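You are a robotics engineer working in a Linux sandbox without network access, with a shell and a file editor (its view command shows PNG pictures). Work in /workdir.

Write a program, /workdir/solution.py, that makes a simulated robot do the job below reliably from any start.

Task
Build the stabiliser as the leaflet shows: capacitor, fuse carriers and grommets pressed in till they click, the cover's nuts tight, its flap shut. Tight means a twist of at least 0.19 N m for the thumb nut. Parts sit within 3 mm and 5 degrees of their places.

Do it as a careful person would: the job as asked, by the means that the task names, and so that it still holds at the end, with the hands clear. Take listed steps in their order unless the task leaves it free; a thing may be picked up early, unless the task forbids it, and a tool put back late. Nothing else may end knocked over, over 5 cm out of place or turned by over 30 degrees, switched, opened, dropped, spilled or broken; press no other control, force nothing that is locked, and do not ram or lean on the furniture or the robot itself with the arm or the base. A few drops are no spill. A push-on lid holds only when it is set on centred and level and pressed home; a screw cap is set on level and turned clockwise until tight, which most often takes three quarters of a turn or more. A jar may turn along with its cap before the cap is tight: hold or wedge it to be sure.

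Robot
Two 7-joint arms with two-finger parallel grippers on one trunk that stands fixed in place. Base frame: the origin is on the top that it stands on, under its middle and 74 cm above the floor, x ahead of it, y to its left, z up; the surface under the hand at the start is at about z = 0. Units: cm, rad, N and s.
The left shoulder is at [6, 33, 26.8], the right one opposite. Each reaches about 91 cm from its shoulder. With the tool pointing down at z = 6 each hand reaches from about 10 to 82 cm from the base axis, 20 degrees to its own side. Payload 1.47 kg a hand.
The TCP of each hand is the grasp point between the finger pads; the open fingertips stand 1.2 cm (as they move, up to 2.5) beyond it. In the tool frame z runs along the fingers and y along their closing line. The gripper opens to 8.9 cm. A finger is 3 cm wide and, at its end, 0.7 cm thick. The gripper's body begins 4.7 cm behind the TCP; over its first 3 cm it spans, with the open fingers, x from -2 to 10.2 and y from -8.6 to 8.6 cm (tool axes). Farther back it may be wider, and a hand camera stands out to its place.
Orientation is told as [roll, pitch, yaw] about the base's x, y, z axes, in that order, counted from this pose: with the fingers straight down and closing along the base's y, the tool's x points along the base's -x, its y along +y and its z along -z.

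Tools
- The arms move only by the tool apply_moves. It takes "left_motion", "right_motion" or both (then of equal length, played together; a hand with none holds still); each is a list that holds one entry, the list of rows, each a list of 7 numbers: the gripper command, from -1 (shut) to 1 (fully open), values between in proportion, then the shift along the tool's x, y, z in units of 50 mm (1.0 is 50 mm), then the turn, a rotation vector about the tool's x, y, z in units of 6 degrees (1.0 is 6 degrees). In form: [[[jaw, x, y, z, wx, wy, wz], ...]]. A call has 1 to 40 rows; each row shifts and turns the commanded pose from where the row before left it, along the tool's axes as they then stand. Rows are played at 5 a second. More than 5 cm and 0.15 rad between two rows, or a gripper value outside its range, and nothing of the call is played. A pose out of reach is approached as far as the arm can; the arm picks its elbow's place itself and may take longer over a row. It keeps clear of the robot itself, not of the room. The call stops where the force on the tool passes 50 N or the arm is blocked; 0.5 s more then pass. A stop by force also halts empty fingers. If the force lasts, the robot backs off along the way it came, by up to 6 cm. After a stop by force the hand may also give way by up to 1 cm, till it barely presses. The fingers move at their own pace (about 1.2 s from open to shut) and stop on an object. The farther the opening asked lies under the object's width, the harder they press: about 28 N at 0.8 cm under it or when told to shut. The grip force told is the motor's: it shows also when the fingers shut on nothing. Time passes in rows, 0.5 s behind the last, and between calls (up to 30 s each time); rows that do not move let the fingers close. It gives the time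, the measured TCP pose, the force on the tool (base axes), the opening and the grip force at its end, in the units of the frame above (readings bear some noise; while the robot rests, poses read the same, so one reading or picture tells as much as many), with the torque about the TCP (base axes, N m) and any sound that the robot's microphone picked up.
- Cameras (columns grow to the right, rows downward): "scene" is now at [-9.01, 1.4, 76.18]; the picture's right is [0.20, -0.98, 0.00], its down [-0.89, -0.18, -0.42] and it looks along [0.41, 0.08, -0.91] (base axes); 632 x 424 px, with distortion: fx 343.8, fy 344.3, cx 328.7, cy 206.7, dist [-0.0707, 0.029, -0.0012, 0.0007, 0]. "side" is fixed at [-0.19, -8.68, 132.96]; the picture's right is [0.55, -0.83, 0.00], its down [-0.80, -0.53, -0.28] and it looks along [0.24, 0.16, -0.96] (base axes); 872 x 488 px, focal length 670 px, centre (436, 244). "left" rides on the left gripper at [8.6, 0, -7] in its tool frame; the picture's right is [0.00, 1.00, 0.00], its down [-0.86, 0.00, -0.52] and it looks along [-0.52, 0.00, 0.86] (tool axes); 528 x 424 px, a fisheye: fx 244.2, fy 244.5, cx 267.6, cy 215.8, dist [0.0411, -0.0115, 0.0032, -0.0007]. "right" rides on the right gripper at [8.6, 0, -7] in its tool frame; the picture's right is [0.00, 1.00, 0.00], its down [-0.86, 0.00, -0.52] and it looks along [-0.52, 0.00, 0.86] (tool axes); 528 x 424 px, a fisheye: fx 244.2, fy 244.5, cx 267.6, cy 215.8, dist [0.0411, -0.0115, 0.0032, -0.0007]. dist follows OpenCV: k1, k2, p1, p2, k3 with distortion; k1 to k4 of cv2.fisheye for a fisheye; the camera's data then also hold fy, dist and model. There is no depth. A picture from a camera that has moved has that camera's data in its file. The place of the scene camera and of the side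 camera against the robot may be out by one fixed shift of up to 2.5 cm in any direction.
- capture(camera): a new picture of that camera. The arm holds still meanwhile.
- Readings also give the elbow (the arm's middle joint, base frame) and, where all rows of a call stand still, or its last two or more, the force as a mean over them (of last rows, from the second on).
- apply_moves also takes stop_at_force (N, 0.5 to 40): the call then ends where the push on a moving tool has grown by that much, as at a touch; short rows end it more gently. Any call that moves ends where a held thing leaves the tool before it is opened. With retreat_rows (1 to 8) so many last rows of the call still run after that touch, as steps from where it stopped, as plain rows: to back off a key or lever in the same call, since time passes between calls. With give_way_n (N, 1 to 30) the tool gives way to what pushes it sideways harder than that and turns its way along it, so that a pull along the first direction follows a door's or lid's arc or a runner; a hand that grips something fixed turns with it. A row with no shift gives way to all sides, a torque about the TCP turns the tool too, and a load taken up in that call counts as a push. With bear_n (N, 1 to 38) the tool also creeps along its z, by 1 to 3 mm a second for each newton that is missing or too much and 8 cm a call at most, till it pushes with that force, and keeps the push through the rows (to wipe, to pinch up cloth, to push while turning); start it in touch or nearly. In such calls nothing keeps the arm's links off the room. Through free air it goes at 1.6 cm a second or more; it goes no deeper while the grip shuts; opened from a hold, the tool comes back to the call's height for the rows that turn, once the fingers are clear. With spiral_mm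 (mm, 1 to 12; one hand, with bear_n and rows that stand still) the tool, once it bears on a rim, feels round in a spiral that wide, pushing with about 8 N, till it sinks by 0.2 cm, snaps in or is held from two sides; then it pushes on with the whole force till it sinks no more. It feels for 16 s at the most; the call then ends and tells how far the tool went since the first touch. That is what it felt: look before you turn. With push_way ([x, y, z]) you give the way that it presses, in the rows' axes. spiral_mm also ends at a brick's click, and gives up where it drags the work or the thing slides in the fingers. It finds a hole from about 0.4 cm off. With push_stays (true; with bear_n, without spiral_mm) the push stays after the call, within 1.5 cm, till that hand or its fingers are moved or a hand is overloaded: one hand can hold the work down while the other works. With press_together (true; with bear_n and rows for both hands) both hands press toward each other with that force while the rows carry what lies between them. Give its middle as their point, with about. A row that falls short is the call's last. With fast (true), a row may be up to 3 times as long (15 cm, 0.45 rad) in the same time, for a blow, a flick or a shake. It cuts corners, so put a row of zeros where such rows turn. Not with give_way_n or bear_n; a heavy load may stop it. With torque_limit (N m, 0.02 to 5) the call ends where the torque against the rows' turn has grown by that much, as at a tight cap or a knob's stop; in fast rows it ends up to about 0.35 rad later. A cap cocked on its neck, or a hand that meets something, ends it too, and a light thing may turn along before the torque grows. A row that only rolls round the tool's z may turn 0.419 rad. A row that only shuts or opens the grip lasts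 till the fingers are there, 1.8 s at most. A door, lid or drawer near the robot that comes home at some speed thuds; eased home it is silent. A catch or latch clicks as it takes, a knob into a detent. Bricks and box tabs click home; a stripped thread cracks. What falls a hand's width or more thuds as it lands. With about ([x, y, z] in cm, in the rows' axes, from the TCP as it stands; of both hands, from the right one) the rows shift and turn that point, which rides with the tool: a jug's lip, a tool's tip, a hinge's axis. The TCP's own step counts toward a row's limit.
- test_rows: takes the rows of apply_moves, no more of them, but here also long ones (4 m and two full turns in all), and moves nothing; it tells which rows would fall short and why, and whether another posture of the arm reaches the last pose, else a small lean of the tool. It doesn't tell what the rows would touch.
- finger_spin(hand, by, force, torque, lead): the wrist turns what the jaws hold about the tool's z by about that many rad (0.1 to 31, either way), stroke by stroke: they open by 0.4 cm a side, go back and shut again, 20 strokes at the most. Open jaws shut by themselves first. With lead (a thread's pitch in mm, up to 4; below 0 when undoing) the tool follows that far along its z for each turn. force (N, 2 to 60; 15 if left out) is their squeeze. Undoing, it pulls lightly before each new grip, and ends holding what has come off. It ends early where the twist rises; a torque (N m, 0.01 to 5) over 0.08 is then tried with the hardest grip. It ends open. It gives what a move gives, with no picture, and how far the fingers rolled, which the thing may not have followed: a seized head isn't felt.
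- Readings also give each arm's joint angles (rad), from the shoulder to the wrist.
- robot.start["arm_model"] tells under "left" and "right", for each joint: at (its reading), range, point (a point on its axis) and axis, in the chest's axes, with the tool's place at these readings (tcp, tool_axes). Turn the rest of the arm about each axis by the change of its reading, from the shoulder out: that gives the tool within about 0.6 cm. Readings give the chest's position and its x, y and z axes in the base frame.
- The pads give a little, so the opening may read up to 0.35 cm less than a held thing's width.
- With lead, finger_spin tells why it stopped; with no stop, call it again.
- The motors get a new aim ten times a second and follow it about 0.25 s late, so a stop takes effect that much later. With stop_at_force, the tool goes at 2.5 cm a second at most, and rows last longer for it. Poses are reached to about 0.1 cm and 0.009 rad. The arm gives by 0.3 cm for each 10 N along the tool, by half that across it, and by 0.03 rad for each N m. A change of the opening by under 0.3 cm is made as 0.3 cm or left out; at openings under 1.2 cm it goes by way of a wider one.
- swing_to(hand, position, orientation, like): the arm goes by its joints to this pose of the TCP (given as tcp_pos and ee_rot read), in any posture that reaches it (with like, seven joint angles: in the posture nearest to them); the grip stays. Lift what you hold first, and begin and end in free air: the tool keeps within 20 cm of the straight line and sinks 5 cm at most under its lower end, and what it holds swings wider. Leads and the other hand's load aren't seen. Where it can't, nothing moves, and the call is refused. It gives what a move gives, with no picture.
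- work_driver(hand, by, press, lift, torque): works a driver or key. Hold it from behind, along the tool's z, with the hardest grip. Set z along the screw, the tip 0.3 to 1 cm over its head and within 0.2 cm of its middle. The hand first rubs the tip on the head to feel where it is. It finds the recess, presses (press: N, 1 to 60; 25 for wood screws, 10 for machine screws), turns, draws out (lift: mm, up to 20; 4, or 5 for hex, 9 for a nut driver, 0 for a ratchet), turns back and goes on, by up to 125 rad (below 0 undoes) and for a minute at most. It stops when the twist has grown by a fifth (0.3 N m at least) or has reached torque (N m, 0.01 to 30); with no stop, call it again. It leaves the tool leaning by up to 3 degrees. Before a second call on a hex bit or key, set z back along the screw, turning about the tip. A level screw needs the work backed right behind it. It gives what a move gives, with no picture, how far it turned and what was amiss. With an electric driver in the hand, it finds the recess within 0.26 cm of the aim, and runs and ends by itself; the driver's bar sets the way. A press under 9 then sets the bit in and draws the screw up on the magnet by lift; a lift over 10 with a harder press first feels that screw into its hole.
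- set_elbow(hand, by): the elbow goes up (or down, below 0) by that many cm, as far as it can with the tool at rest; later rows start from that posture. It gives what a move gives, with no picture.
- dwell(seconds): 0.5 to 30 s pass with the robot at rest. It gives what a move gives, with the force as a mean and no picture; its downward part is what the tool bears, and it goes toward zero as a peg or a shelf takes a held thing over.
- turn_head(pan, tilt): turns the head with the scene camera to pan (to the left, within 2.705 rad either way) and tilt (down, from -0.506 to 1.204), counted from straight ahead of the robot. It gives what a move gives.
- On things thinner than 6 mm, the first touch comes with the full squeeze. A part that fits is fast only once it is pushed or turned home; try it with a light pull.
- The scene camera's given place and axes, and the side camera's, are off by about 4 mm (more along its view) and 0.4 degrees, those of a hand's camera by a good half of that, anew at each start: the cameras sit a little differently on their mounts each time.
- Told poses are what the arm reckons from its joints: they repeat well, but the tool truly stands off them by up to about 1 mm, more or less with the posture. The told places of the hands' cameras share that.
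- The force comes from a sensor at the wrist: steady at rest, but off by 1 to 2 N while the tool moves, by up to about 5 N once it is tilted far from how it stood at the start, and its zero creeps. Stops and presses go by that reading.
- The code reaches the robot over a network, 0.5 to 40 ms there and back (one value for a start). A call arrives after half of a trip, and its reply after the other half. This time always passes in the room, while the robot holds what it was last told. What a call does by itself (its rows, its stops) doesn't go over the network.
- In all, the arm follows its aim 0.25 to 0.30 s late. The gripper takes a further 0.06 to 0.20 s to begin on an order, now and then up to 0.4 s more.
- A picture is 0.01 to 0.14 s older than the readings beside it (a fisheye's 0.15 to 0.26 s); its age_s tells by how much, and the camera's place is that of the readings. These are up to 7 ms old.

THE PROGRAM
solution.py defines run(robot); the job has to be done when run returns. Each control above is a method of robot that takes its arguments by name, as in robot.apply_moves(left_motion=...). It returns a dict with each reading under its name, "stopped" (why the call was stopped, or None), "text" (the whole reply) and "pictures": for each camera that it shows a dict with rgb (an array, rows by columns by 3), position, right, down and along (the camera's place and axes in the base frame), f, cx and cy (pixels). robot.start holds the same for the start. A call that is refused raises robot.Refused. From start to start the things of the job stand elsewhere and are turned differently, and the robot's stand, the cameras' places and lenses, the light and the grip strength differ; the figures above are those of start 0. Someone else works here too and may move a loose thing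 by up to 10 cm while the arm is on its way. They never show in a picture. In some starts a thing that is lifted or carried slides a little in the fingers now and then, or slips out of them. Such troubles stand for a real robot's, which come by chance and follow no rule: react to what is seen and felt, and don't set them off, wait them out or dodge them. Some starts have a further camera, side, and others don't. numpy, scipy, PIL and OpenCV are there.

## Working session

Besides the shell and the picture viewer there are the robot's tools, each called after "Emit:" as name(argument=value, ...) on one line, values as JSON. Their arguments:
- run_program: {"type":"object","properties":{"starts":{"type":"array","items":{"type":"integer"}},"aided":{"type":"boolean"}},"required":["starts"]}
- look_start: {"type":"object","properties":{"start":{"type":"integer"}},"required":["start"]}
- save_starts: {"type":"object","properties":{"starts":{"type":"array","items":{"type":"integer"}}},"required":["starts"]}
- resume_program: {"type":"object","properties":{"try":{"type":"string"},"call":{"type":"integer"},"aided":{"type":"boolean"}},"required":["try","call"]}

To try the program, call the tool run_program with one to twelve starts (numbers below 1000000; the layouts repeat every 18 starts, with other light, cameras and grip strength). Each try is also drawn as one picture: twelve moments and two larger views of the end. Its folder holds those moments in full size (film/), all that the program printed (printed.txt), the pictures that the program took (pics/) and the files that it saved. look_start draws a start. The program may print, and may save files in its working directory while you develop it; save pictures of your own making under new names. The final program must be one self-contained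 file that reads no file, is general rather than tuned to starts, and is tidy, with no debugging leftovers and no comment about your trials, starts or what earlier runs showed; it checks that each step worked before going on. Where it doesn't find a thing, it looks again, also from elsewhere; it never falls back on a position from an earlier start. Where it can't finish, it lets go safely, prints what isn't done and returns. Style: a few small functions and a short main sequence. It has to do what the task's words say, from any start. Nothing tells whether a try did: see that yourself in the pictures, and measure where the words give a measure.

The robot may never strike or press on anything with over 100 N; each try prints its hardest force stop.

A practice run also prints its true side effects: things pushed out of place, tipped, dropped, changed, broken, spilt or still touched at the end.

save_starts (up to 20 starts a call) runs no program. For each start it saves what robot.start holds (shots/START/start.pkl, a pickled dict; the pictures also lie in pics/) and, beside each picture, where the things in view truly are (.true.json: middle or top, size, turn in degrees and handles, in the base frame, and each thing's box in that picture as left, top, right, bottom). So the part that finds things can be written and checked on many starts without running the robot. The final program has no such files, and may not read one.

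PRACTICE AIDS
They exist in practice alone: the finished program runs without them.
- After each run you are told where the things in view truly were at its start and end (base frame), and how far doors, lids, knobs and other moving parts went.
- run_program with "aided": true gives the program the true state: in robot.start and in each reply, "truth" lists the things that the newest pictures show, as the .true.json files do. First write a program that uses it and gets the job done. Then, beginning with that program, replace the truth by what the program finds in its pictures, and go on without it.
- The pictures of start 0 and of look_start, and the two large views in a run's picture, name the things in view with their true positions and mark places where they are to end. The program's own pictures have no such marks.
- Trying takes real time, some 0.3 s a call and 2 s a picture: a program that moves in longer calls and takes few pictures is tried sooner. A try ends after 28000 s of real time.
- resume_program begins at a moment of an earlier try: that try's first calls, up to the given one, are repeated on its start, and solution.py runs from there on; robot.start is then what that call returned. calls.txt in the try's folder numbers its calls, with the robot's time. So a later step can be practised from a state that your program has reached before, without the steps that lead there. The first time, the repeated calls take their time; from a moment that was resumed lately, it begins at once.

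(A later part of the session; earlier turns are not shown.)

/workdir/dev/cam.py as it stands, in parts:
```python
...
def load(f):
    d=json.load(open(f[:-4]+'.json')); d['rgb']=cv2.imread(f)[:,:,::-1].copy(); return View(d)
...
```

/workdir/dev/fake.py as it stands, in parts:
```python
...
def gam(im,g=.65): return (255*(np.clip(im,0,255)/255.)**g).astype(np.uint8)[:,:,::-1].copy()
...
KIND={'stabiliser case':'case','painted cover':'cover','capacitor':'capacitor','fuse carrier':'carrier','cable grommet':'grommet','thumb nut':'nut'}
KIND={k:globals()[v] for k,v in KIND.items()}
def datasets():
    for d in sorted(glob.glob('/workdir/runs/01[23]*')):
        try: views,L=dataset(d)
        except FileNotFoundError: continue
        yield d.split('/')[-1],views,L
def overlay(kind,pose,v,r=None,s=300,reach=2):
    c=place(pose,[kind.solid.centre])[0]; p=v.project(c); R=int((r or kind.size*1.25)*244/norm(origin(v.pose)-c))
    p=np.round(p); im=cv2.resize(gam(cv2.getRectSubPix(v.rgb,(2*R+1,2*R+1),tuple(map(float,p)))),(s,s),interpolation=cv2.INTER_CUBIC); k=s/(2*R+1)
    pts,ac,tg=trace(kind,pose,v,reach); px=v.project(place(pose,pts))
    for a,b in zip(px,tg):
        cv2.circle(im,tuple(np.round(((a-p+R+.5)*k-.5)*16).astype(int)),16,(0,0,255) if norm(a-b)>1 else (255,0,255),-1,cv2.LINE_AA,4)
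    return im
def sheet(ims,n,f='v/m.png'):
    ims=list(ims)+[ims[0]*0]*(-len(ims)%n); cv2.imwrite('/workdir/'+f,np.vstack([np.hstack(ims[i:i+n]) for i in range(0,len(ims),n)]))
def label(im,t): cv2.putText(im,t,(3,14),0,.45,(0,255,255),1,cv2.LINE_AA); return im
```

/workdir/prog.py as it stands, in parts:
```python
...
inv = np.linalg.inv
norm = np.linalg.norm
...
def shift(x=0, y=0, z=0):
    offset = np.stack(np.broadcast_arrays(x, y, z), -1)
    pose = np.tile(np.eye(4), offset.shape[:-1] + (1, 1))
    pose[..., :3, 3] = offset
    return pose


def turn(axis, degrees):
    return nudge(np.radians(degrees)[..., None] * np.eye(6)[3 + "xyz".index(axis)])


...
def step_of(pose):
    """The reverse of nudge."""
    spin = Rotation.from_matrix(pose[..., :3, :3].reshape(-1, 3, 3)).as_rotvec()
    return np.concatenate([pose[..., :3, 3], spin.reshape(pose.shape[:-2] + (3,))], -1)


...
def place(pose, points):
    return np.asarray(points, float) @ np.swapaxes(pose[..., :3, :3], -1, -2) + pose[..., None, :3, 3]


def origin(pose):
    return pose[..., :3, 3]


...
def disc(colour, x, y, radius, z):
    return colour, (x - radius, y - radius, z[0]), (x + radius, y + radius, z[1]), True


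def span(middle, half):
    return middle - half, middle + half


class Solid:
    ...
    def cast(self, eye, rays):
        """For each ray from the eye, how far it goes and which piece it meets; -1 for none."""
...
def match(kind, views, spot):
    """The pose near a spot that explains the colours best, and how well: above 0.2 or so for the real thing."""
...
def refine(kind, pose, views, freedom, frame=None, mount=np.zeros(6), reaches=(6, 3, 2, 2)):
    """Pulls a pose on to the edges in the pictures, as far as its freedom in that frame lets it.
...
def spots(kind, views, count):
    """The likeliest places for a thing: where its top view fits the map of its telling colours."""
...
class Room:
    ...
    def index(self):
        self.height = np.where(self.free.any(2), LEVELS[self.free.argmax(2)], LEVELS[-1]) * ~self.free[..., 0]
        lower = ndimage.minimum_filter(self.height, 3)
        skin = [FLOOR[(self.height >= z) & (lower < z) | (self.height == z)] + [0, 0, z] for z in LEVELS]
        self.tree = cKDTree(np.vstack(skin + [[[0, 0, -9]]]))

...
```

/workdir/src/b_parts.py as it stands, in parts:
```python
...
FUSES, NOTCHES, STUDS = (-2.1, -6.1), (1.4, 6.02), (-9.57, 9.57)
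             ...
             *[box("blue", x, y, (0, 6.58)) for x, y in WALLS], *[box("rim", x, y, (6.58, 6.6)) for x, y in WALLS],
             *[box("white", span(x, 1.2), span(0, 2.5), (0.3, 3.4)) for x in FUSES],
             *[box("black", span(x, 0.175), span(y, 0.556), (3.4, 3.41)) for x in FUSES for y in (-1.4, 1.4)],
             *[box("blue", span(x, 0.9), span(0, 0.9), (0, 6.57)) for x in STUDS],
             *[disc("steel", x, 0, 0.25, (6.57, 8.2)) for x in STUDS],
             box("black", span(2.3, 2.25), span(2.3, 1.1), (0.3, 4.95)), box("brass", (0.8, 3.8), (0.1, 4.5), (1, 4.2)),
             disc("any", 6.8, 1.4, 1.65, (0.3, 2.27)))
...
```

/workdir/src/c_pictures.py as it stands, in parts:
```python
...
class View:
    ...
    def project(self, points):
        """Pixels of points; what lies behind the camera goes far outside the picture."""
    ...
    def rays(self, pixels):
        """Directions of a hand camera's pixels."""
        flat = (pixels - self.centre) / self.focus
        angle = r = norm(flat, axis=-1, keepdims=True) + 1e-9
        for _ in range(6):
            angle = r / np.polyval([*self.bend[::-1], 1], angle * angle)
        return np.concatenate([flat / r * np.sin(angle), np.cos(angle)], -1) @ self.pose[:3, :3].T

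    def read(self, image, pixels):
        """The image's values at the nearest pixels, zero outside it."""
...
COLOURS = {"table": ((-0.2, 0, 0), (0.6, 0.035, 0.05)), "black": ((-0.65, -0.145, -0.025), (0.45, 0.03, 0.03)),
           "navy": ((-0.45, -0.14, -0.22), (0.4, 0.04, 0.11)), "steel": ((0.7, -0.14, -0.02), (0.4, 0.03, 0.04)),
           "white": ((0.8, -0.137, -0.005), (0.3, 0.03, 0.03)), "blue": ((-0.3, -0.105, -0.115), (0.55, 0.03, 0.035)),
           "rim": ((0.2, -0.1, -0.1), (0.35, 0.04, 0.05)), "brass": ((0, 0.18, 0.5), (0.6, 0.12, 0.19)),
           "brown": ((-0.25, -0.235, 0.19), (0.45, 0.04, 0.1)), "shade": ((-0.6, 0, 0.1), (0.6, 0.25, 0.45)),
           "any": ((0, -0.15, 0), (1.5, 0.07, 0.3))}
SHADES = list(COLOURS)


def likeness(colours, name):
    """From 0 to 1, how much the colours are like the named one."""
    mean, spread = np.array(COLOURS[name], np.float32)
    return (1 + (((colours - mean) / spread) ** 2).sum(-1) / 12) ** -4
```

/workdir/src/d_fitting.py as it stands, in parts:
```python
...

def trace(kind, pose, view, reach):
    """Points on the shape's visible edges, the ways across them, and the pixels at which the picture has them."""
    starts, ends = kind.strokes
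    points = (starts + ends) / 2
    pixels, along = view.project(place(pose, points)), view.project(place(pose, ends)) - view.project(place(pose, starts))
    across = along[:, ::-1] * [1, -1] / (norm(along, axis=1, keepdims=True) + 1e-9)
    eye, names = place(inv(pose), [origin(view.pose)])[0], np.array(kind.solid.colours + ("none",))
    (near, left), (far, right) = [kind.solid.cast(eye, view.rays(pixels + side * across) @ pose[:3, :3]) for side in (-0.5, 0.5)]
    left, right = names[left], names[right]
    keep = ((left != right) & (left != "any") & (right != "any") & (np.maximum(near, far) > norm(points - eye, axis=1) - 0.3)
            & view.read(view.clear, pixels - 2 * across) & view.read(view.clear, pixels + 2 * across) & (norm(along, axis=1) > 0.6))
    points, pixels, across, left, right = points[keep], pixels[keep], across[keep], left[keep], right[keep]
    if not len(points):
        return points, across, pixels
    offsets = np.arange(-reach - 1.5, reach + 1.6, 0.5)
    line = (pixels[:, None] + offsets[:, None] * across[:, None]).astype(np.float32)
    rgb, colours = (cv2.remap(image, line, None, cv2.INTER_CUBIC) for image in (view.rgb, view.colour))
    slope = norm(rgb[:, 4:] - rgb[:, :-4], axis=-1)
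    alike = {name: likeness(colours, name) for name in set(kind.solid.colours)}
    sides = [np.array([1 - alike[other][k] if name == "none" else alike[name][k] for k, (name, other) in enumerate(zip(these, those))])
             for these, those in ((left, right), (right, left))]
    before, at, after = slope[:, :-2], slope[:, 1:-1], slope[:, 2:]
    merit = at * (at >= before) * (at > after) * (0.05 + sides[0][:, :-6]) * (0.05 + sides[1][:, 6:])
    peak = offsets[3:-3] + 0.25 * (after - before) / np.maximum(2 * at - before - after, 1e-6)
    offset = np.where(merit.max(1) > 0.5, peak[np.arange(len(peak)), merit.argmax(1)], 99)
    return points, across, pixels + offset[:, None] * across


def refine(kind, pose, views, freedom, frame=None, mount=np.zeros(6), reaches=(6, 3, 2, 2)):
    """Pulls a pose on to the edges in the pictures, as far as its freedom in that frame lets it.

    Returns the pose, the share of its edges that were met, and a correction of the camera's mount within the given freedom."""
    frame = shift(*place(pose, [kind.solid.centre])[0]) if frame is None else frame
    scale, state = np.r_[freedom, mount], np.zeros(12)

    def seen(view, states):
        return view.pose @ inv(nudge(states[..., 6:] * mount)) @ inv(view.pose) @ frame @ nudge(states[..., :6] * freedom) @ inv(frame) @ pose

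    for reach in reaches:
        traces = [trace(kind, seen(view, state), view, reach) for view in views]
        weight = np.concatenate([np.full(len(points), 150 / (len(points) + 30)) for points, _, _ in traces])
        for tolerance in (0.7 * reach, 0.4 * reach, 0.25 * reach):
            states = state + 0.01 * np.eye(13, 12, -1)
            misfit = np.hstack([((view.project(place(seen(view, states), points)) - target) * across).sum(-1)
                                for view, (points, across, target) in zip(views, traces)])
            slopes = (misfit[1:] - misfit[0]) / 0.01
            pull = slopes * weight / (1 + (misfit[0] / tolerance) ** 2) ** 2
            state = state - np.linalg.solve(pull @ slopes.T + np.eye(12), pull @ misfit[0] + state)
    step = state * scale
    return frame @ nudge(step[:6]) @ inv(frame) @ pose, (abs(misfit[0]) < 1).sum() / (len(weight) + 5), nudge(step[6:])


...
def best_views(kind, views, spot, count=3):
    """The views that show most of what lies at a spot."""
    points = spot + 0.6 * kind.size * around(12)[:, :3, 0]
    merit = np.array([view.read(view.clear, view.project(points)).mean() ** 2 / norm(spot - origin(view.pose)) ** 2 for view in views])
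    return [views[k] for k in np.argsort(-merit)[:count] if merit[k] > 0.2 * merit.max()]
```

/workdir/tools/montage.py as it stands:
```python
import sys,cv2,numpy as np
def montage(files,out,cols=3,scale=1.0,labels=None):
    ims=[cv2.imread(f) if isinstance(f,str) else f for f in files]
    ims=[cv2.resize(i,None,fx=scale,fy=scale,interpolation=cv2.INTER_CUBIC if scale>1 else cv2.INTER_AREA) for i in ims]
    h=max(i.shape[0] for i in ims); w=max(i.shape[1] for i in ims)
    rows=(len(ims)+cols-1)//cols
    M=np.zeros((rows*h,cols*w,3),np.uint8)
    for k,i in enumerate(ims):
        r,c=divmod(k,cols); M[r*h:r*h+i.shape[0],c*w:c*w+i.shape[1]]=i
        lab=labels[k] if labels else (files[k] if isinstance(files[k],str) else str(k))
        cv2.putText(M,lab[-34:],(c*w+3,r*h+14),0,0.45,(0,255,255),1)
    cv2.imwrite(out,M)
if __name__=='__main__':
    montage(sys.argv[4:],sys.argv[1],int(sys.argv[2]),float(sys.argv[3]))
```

```bash
cd /workdir && cat > /tmp/a.py <<'E'
from fake import *
import time
LOOSE=np.array([1,1,.3,.05,.05,.3]); FLAT=np.array([1,1,.01,.001,.001,.3]); MOUNT=np.array([.2,.2,.2,.004,.004,.004])
ims=[]
for d,views,L in datasets():
    sv=[v for v in views if v.tag=='survey']; t0=time.time()
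    sp=spots(case,sv,1)[0]; t=[t for t in L['truth'] if t['name']=='stabiliser case'][0]
    for side in('left','right'):
        vs=[v for v in views if v.tag=='stabiliser case' and v.side==side]
        if not vs: continue
        pose,q=match(case,vs,sp)
        pose=shift(*origin(pose)[:2])@turn('z',np.degrees(np.arctan2(pose[1,0],pose[0,0])))
        p2,share,m=refine(case,pose,vs,FLAT,mount=MOUNT,reaches=(8,6,3,2,2))
        T=shift(*t['centre'][:2])@turn('z',t['yaw']); e=step_of(inv(T)@p2)
        print(d,side[0],len(vs),f'{q:.2f} {share:.2f}',e[:3],f'{np.degrees(e[5]):.1f}',step_of(m)[:3],np.degrees(step_of(m)[3:]),f'{time.time()-t0:.1f}s')
        for v in views:
            if v.side==side: v.pose=v.told@m
        if len(ims)<4 and side=='left': ims.append(overlay(case,p2,vs[0],s=700,r=12.5))
sheet(ims,2)
E
tools/py /tmp/a.py
```

```text
012_start21 l 3 0.33 0.81 [ 0.03 -0.05 -0.  ] -0.5 [-0.01  0.1  -0.17] [0.08 0.03 0.02] 0.5s
012_start21 r 3 0.39 0.79 [-0.03  0.1   0.  ] -0.7 [0.26 0.08 0.46] [0.12 0.13 0.05] 0.9s
012_start23 l 3 0.41 0.65 [ 0.01  0.02 -0.  ] -0.5 [ 0.12  0.02 -0.27] [-0.08 -0.06  0.04] 0.5s
012_start23 r 3 0.24 0.77 [-0.13 -0.12 -0.  ] -0.4 [ 0.28  0.09 -0.25] [-0.14  0.08  0.05] 0.9s
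013_start18 l 3 0.34 0.72 [ 0.02  0.09 -0.  ] -1.2 [-0.09  0.26 -0.29] [ 0.06 -0.    0.02] 0.5s
013_start18 r 3 0.37 0.81 [-0.06  0.08 -0.  ] -0.4 [ 0.07 -0.24  0.11] [-0.01  0.14  0.01] 0.9s
013_start20 l 3 0.36 0.81 [ 0.01  0.06 -0.  ] 0.1 [ 0.21  0.26 -0.35] [ 0.01  0.09 -0.  ] 0.5s
013_start20 r 3 0.34 0.76 [-0.02  0.05 -0.  ] -0.1 [-0.15 -0.1  -0.52] [ 0.06 -0.07 -0.  ] 0.9s
013_start24 l 3 0.39 0.77 [0.03 0.03 0.  ] -0.2 [ 0.05  0.05 -0.07] [-0.05  0.09  0.01] 0.5s
013_start24 r 3 0.36 0.76 [0.1  0.26 0.  ] -0.4 [ 0.37 -0.21  0.16] [0.1  0.18 0.03] 0.9s
013_start26 l 3 0.36 0.80 [ 0.05 -0.1  -0.  ] 0.1 [ 0.11  0.11 -0.11] [ 0.02  0.02 -0.02] 0.5s
013_start26 r 3 0.33 0.76 [0.04 0.11 0.  ] 0.4 [0.09 0.04 0.25] [0.05 0.07 0.02] 0.9s
013_start27 l 3 0.34 0.70 [ 0.06  0.12 -0.  ] -0.2 [-0.    0.22 -0.31] [-0.05  0.    0.02] 0.5s
013_start27 r 3 0.38 0.77 [-0.13 -0.09 -0.  ] -0.0 [-0.15  0.31  0.07] [-0.14 -0.1  -0.02] 0.9s
013_start28 l 3 0.32 0.80 [-0.12  0.05 -0.  ] -0.3 [ 0.2  -0.07 -0.11] [-0.01  0.15  0.04] 0.5s
013_start28 r 3 0.36 0.71 [-0.08  0.07  0.  ] -0.4 [ 0.05 -0.03  0.03] [ 0.04 -0.01 -0.01] 0.9s
013_start30 l 3 0.39 0.71 [ 0.23 -0.13  0.  ] 0.2 [ 0.1  -0.03  0.31] [-0.01  0.16  0.05] 0.5s
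013_start30 r 3 0.40 0.77 [0.11 0.01 0.  ] 0.4 [ 0.34  0.16 -0.38] [-0.03  0.19  0.  ] 0.9s
013_start31 l 3 0.40 0.78 [ 0.02  0.07 -0.  ] 0.5 [-0.17  0.07 -0.44] [ 0.03 -0.    0.04] 0.5s
013_start31 r 3 0.40 0.74 [-0.01  0.03 -0.  ] 0.3 [0.01 0.24 0.  ] [ 0.01 -0.05 -0.02] 0.9s
013_start32 l 3 0.28 0.74 [-0.19 -0.04 -0.  ] -0.3 [-0.18  0.13 -0.19] [ 0.02 -0.12 -0.03] 0.5s
013_start32 r 3 0.31 0.79 [-0.05  0.03  0.01] 0.1 [-0.01  0.28  0.04] [-0.08  0.08 -0.02] 0.9s
013_start33 l 3 0.37 0.73 [-0.05 -0.02 -0.  ] -0.1 [-0.06  0.   -0.4 ] [0.07 0.02 0.03] 0.5s
013_start33 r 3 0.36 0.76 [ 0.01  0.02 -0.  ] -0.1 [-0.28 -0.03 -0.33] [ 0.21 -0.15 -0.02] 0.9s
013_start35 l 3 0.27 0.74 [ 0.01  0.06 -0.  ] -0.2 [ 0.02  0.12 -0.86] [0.01 0.13 0.07] 0.5s
013_start35 r 3 0.33 0.75 [ 0.17  0.02 -0.  ] -0.4 [ 0.04  0.22 -0.13] [ 0.28 -0.04 -0.  ] 0.9s
```

View /workdir/v/m.png

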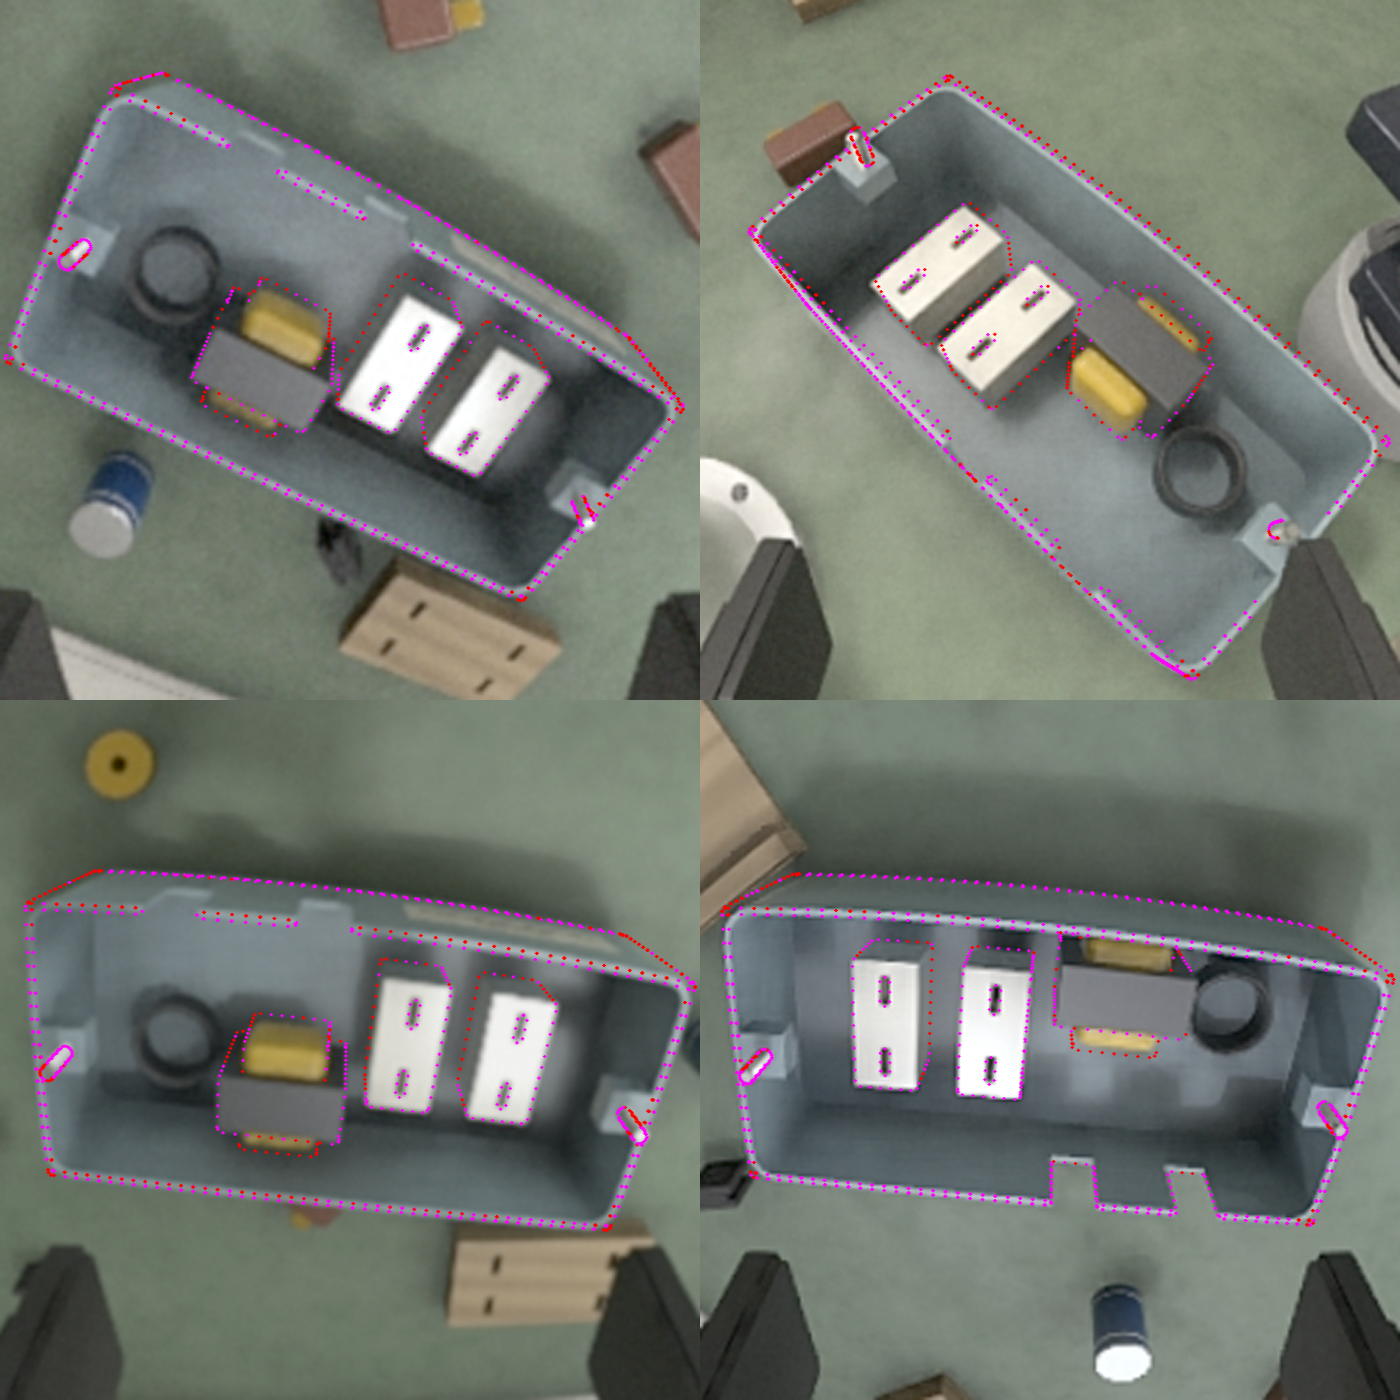

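```bash
cd /workdir && python - <<'E'
s=open('src/d_fitting.py').read()
i=s.index('def trace'); j=s.index('def refine')
s=s[:i]+'''def trace(kind, pose, view, reach):
    """Points on the shape's visible edges, the ways across them, and the pixels at which the picture has them."""
    starts, ends = kind.strokes
    points = (starts + ends) / 2
    pixels, along = view.project(place(pose, points)), view.project(place(pose, ends)) - view.project(place(pose, starts))
    across = along[:, ::-1] * [1, -1] / (norm(along, axis=1, keepdims=True) + 1e-9)
    eye, names = place(inv(pose), [origin(view.pose)])[0], np.array(kind.solid.colours + ("shade",))
    depths, pieces = kind.solid.cast(eye[None], view.rays(pixels + np.multiply.outer([-0.5, 0.5], across)) @ pose[:3, :3])
    sides = names[pieces]
    vague = np.isin(sides, ("shade", "blue"))
    keep = ((sides[0] != sides[1]) & (sides != "any").all(0) & ~vague.all(0) & (depths.max(0) > norm(points - eye, axis=1) - 0.3)
            & view.read(view.clear, pixels + np.multiply.outer([-2, 2], across)).all(0) & (norm(along, axis=1) > 0.6))
    points, pixels, across, sides, vague = points[keep], pixels[keep], across[keep], sides[:, keep], vague[:, keep]
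    if not len(points):
        return points, across, pixels
    offsets = np.arange(-reach - 1.5, reach + 1.6, 0.5)
    line = (pixels[:, None] + offsets[:, None] * across[:, None]).astype(np.float32)
    rgb, colours = (cv2.remap(image, line, None, cv2.INTER_CUBIC) for image in (view.rgb, view.colour))
    left, right = np.where(vague[..., None], 0.3, [likeness(colours, side) for side in sides]) + 0.003
    lean = np.log(left / right)
    slope = norm(rgb[:, 4:] - rgb[:, :-4], axis=-1)
    before, at, after = slope[:, :-2], slope[:, 1:-1], slope[:, 2:]
    merit = at * (at >= before) * (at > after) * np.clip(lean[:, 1:-5] - lean[:, 5:-1], 0, 1) * np.sqrt(left[:, :-6] * right[:, 6:])
    peak = offsets[3:-3] + 0.25 * (after - before) / np.maximum(2 * at - before - after, 1e-6)
    offset = np.where(merit.max(1) > 0.3, peak[np.arange(len(peak)), merit.argmax(1)], 99)
    return points, across, pixels + offset[:, None] * across


'''+s[j:]
open('src/d_fitting.py','w').write(s)
s=open('src/c_pictures.py').read()
s=s.replace('''SHADES = list(COLOURS)
''','')
s=s.replace('''def likeness(colours, name):
    """From 0 to 1, how much the colours are like the named one."""
    mean, spread = np.array(COLOURS[name], np.float32)
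''','''def likeness(colours, names):
    """From 0 to 1, how much the colours are like the named one; each row of colours may have a name of its own."""
    mean, spread = np.float32([COLOURS[name] for name in np.atleast_1d(names)]).transpose(1, 0, 2)[:, :, None] if np.ndim(names) else np.float32(COLOURS[names])
''').replace('"rim": ((0.2, -0.1, -0.1), (0.35, 0.04, 0.05))','"rim": ((0.7, -0.11, -0.09), (0.45, 0.04, 0.06))')
open('src/c_pictures.py','w').write(s)
s=open('src/b_parts.py').read()
s=s.replace('''*[box("white", span(x, 1.2), span(0, 2.5), (0.3, 3.4)) for x in FUSES],''','''*[box(colour, span(x, 1.2), span(0, 2.5), z) for x in FUSES for colour, z in (("shade", (0.3, 3.39)), ("white", (3.39, 3.4)))],''')
s=s.replace('box("black", span(x, 0.175)','box("shade", span(x, 0.175)').replace('disc("steel", x, 0, 0.25','disc("any", x, 0, 0.25')
s=s.replace('box("black", span(2.3, 2.25), span(2.3, 1.1), (0.3, 4.95)), box("brass", (0.8, 3.8)','box("any", span(2.3, 2.25), span(2.3, 1.1), (0.3, 4.95)), box("any", (0.8, 3.8)')
open('src/b_parts.py','w').write(s)
E
tools/py /tmp/a.py
```

```text
012_start21 l 3 0.31 0.89 [ 0.04 -0.05 -0.  ] -0.4 [-0.02  0.07 -0.15] [-0.02  0.04  0.03] 0.4s
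012_start21 r 3 0.35 0.87 [0.   0.09 0.  ] -0.7 [0.23 0.06 0.5 ] [0.1  0.13 0.07] 0.7s
012_start23 l 3 0.38 0.66 [ 0.04 -0.09 -0.  ] -0.4 [ 0.18  0.03 -0.27] [0.08 0.01 0.04] 0.4s
012_start23 r 3 0.22 0.90 [-0.11 -0.12 -0.  ] -0.5 [ 0.29  0.1  -0.22] [-0.09  0.04  0.06] 0.7s
013_start18 l 3 0.33 0.80 [ 0.04  0.09 -0.  ] -1.1 [-0.08  0.24 -0.26] [-0.01 -0.04 -0.  ] 0.4s
013_start18 r 3 0.36 0.85 [-0.04  0.09 -0.  ] -0.3 [ 0.09 -0.22  0.11] [0.01 0.12 0.01] 0.7s
013_start20 l 3 0.33 0.90 [ 0.02  0.05 -0.  ] 0.1 [ 0.2   0.24 -0.34] [-0.05  0.1   0.01] 0.4s
013_start20 r 3 0.32 0.84 [-0.01  0.06 -0.  ] 0.0 [-0.16 -0.06 -0.51] [ 0.08 -0.05  0.01] 0.7s
013_start24 l 3 0.38 0.83 [0.03 0.03 0.  ] -0.2 [ 0.05  0.08 -0.04] [0.05 0.1  0.02] 0.4s
013_start24 r 3 0.35 0.85 [0.11 0.31 0.  ] -0.4 [ 0.43 -0.26  0.19] [ 0.05  0.11 -0.  ] 0.6s
013_start26 l 3 0.34 0.90 [ 0.05 -0.1  -0.  ] 0.1 [ 0.11  0.1  -0.1 ] [-0.   -0.01 -0.04] 0.4s
013_start26 r 3 0.32 0.83 [0.05 0.11 0.  ] 0.3 [0.1  0.01 0.29] [-0.03  0.05  0.01] 0.6s
013_start27 l 3 0.30 0.76 [ 0.05  0.14 -0.  ] -0.1 [ 0.03  0.23 -0.29] [-0.09 -0.04  0.02] 0.4s
013_start27 r 3 0.35 0.89 [-0.12 -0.06 -0.  ] 0.1 [-0.18  0.33  0.14] [-0.12 -0.08  0.01] 0.7s
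013_start28 l 3 0.31 0.87 [-0.13  0.06 -0.  ] -0.3 [ 0.19 -0.09 -0.12] [-0.12  0.2   0.07] 0.4s
013_start28 r 3 0.35 0.81 [-0.07  0.08  0.  ] -0.3 [ 0.05 -0.07  0.07] [-0.06 -0.01  0.  ] 0.6s
013_start30 l 3 0.36 0.80 [ 0.22 -0.13  0.  ] 0.1 [ 0.13 -0.03  0.33] [-0.02  0.09  0.02] 0.4s
013_start30 r 3 0.36 0.82 [ 0.09  0.03 -0.  ] 0.6 [ 0.4   0.14 -0.38] [-0.03  0.09 -0.02] 0.7s
013_start31 l 3 0.38 0.90 [ 0.02  0.06 -0.  ] 0.5 [-0.2   0.05 -0.42] [-0.05  0.07  0.09] 0.4s
013_start31 r 3 0.38 0.88 [-0.01  0.03 -0.  ] 0.3 [0.04 0.21 0.07] [-0.09 -0.14 -0.06] 0.6s
013_start32 l 3 0.27 0.81 [-0.19 -0.04 -0.  ] -0.4 [-0.18  0.13 -0.19] [-0.02 -0.12 -0.03] 0.4s
013_start32 r 3 0.28 0.93 [-0.04  0.02  0.01] 0.1 [-0.    0.26  0.07] [-0.12  0.1  -0.06] 0.7s
013_start33 l 3 0.34 0.79 [-0.05 -0.02 -0.  ] -0.0 [-0.11 -0.02 -0.38] [0.01 0.12 0.1 ] 0.4s
013_start33 r 3 0.33 0.87 [ 0.02  0.02 -0.  ] -0.0 [-0.29 -0.1  -0.3 ] [ 0.04 -0.13 -0.01] 0.6s
013_start35 l 3 0.26 0.89 [ 0.01  0.06 -0.  ] -0.1 [ 0.01  0.12 -0.82] [-0.03  0.12  0.07] 0.4s
013_start35 r 3 0.30 0.84 [ 0.17  0.   -0.  ] -0.3 [ 0.04  0.2  -0.11] [ 0.3  -0.11  0.01] 0.6s
```

View /workdir/v/m.png

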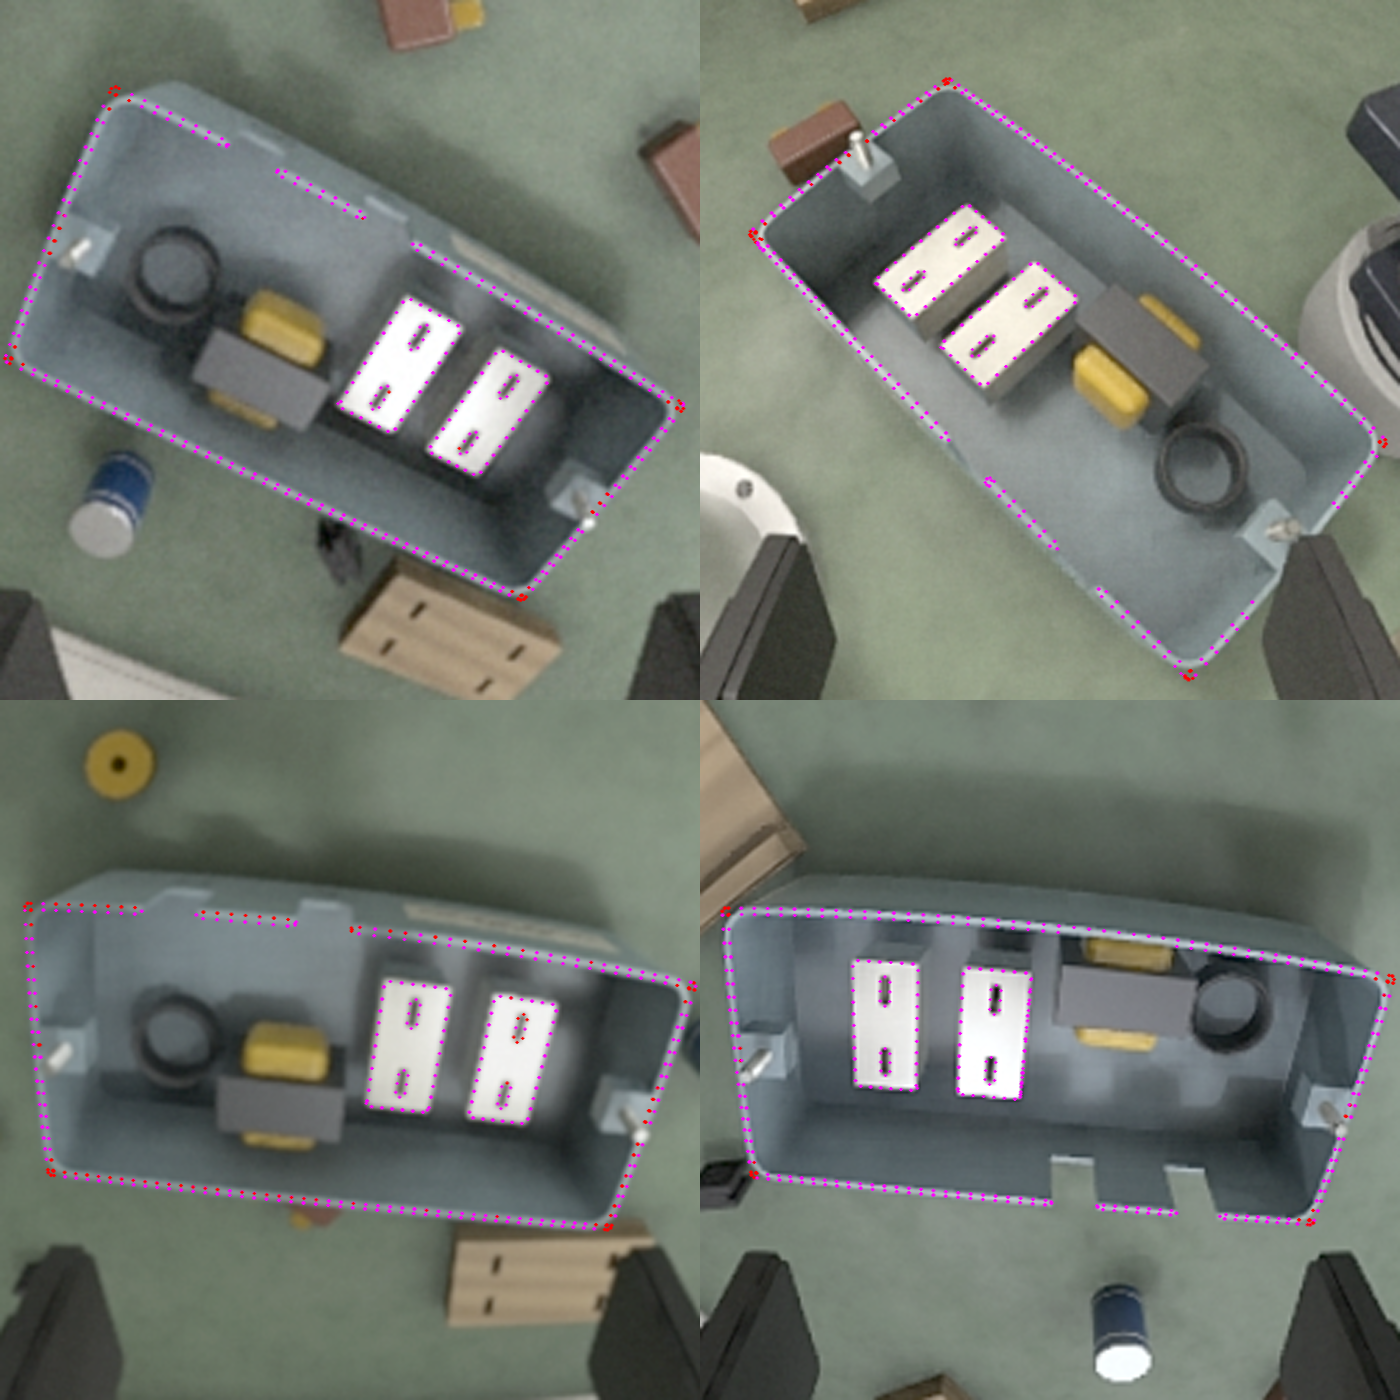

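```bash
cd /workdir && sed -i 's/for tolerance in (0.7 \* reach, 0.4 \* reach, 0.25 \* reach):/for tolerance in (0.8 * reach, 0.5 * reach + 0.5, 0.3 * reach + 0.9):/' src/d_fitting.py && cat >> dev/fake.py <<'E'
FLAT_=np.array([1,1,.01,.001,.001,.3]); MOUNT_=np.array([.2,.2,.3,.004,.004,.004])
def calibrated():
    f='/tmp/mounts.pkl'
    import os
    M=pickle.load(open(f,'rb')) if os.path.exists(f) else {}
    for d,views,L in datasets():
        sv=[v for v in views if v.tag=='survey']
        for side in('left','right'):
            if (d,side) not in M:
                sp=spots(case,sv,1)[0]
                vs=[v for v in views if v.tag=='stabiliser case' and v.side==side]
                pose,q=match(case,vs,sp); vs+=best_views(case,[v for v in sv if v.side==side],sp,2)
                pose=shift(*origin(pose)[:2])@turn('z',np.degrees(np.arctan2(pose[1,0],pose[0,0])))
                M[d,side]=refine(case,pose,vs,FLAT_,mount=MOUNT_,reaches=(8,6,3,2,2))[2]; pickle.dump(M,open(f,'wb'))
        for v in views: v.pose=v.told@M[d,v.side]
        yield d,views,L
def closeviews(views,L,name):
    ts=[t for t in L['truth'] if t['name']==name]
    for t in ts:
        vs=[v for v in views if v.tag==name and min(ts,key=lambda u:norm(v.project(np.array(u['centre']))-v.centre-[0,-30])) is t]
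        if vs: yield t,vs
E
cat > /tmp/a.py <<'E'
from fake import *
import time
name=sys.argv[1]; kind=KIND[name]; n=int(sys.argv[2])
LOOSE=np.array([1,1,.3,.05,.05,.3])
ims=[]
for d,views,L in calibrated():
    for t,vs in closeviews(views,L,name):
        sp=np.array(t['centre'])+[.4,-.3,0]; vs=vs[:n]
        pose,q=match(kind,vs,sp)
        p2,share,_=refine(kind,pose,vs,LOOSE)
        c=place(p2,[kind.solid.centre])[0]; tilt=np.degrees(np.arccos(p2[2,2]))
        print(d[-2:],f'{q:.2f} {share:.2f}',c-t['centre'],f"tilt {tilt:.0f}/{t['tilt']}",f"yaw {np.degrees(np.arctan2(p2[1,1],p2[0,1]))-90-t['yaw']:.0f}")
        ims+=[label(overlay(kind,p2,vs[-1],s=200 if kind.size<5 else 400),f'{d[-2:]} {tilt:.0f}')]
sheet(ims,7 if kind.size<5 else 4)
E
tools/py /tmp/a.py 'fuse carrier' 2
```

```text
21 0.21 0.59 [ 0.11  0.07 -0.43] tilt 87/90 yaw -180
21 0.37 0.65 [ 0.05 -0.02 -0.24] tilt 94/90 yaw -1
23 0.38 0.41 [0.11 0.08 0.4 ] tilt 89/90 yaw 4
23 0.30 0.67 [-0.    0.05 -0.11] tilt 93/90 yaw -181
18 0.45 0.80 [-0.03 -0.05 -0.51] tilt 91/90 yaw 180
18 0.31 0.73 [ 0.13 -0.08 -0.12] tilt 95/90 yaw -180
20 0.38 0.53 [ 0.05 -0.31 -0.08] tilt 15/5 yaw -180
20 0.44 0.69 [-0.04  0.02 -0.12] tilt 92/90 yaw -180
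24 0.27 0.47 [ 0.09  0.15 -0.22] tilt 95/90 yaw 179
24 0.26 0.65 [ 0.07  0.13 -0.27] tilt 97/90 yaw -286
26 0.25 0.66 [ 0.08  0.13 -0.37] tilt 101/90 yaw -180
26 0.33 0.56 [ 0.16  0.14 -0.06] tilt 98/90 yaw -181
27 0.06 0.54 [ 0.01 -0.09  0.26] tilt 178/180 yaw 1
27 0.20 0.52 [ 0.01 -0.18  0.03] tilt 94/90 yaw -39
28 0.23 0.73 [ 0.06  0.13 -0.23] tilt 92/90 yaw -252
28 0.32 0.61 [ 0.02 -0.02 -0.22] tilt 90/90 yaw 171
30 0.24 0.65 [-0.03 -0.14 -0.06] tilt 98/90 yaw -2
30 0.38 0.83 [-0.04 -0.13 -0.31] tilt 91/90 yaw 0
31 0.33 0.63 [ 0.17 -0.01 -0.18] tilt 99/90 yaw 2
31 0.32 0.63 [ 0.08  0.01 -0.24] tilt 96/90 yaw -179
32 0.35 0.57 [ 0.   -0.05 -0.19] tilt 95/90 yaw -1
32 0.39 0.60 [-0.02 -0.14  0.17] tilt 91/90 yaw -180
33 0.32 0.67 [-0.05  0.08 -0.03] tilt 99/90 yaw 180
33 0.17 0.47 [-0.14 -0.07 -0.06] tilt 97/90 yaw 181
35 0.38 0.59 [ 0.01 -0.07 -0.12] tilt 94/90 yaw -1
```

View /workdir/v/m.png

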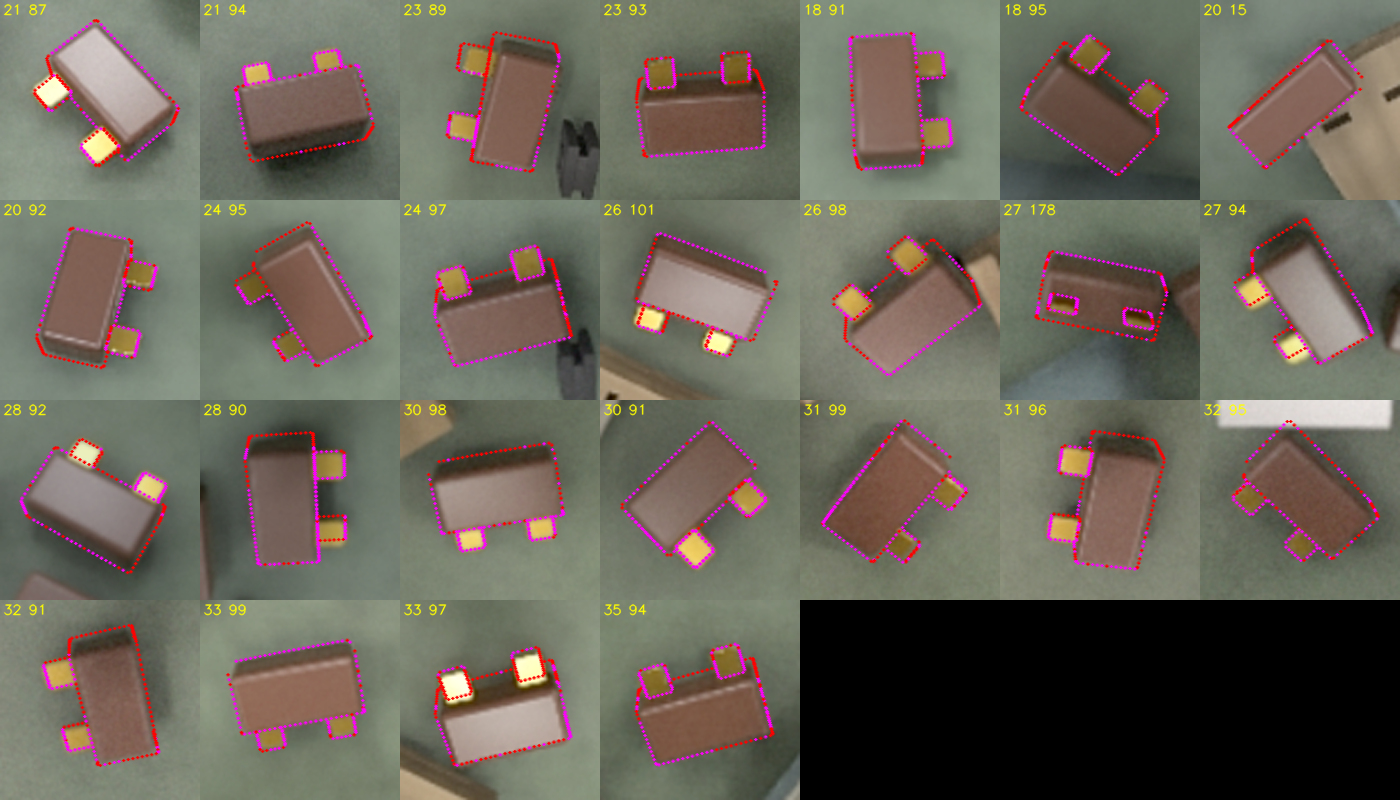

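```bash
cd /workdir && for r in 006 007 008 009 010; do ls runs/${r}_start7/pics | grep -E "(left|right).png" | tr '\n' ' '; echo; done; cat > /tmp/b.py <<'E'
from fake import *
ims=[]
for r in('006','007','008','009','010'):
    for f in sorted(glob.glob(f'runs/{r}_start7/pics/*t.png')):
        if '/000_' in f: continue
        im=cv2.imread(f)[:,:,::-1]
        ims.append(label(cv2.resize(gam(im)[110:370,124:404],(175,162),interpolation=cv2.INTER_AREA),r[1:]+' '+f.split('/')[-1][:5]))
print(len(ims)); sheet(ims,9)
E
tools/py /tmp/b.py
```

```text
000_left.png 000_right.png 009_left.png 011_left.png 016_left.png 018_left.png 027_left.png 033_left.png 037_left.png 039_left.png 042_left.png 045_left.png 051_left.png 054_left.png 057_left.png 060_left.png 063_left.png 065_left.png 072_left.png 
000_left.png 000_right.png 006_right.png 010_right.png 012_right.png 017_right.png 019_right.png 027_right.png 033_right.png 037_right.png 039_right.png 044_right.png 049_right.png 058_right.png 060_right.png 065_right.png 069_right.png 072_right.png 075_right.png 
000_left.png 000_right.png 003_right.png 009_right.png 017_right.png 020_right.png 027_right.png 034_right.png 038_right.png 040_right.png 045_right.png 050_right.png 
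052_right.png 060_right.png 063_right.png 066_right.png 071_right.png 075_right.png 077_right.png 083_right.png 086_right.png 088_right.png 093_right.png 097_right.png 099_right.png 105_right.png 107_right.png 109_right.png 111_right.png 113_right.png 115_right.png 118_right.png 120_right.png 
121_right.png 127_right.png 131_right.png 133_right.png 138_right.png 141_right.png 149_right.png 153_right.png 155_right.png 157_right.png 160_right.png 162_right.png 164_right.png 166_right.png 168_right.png 
80
```

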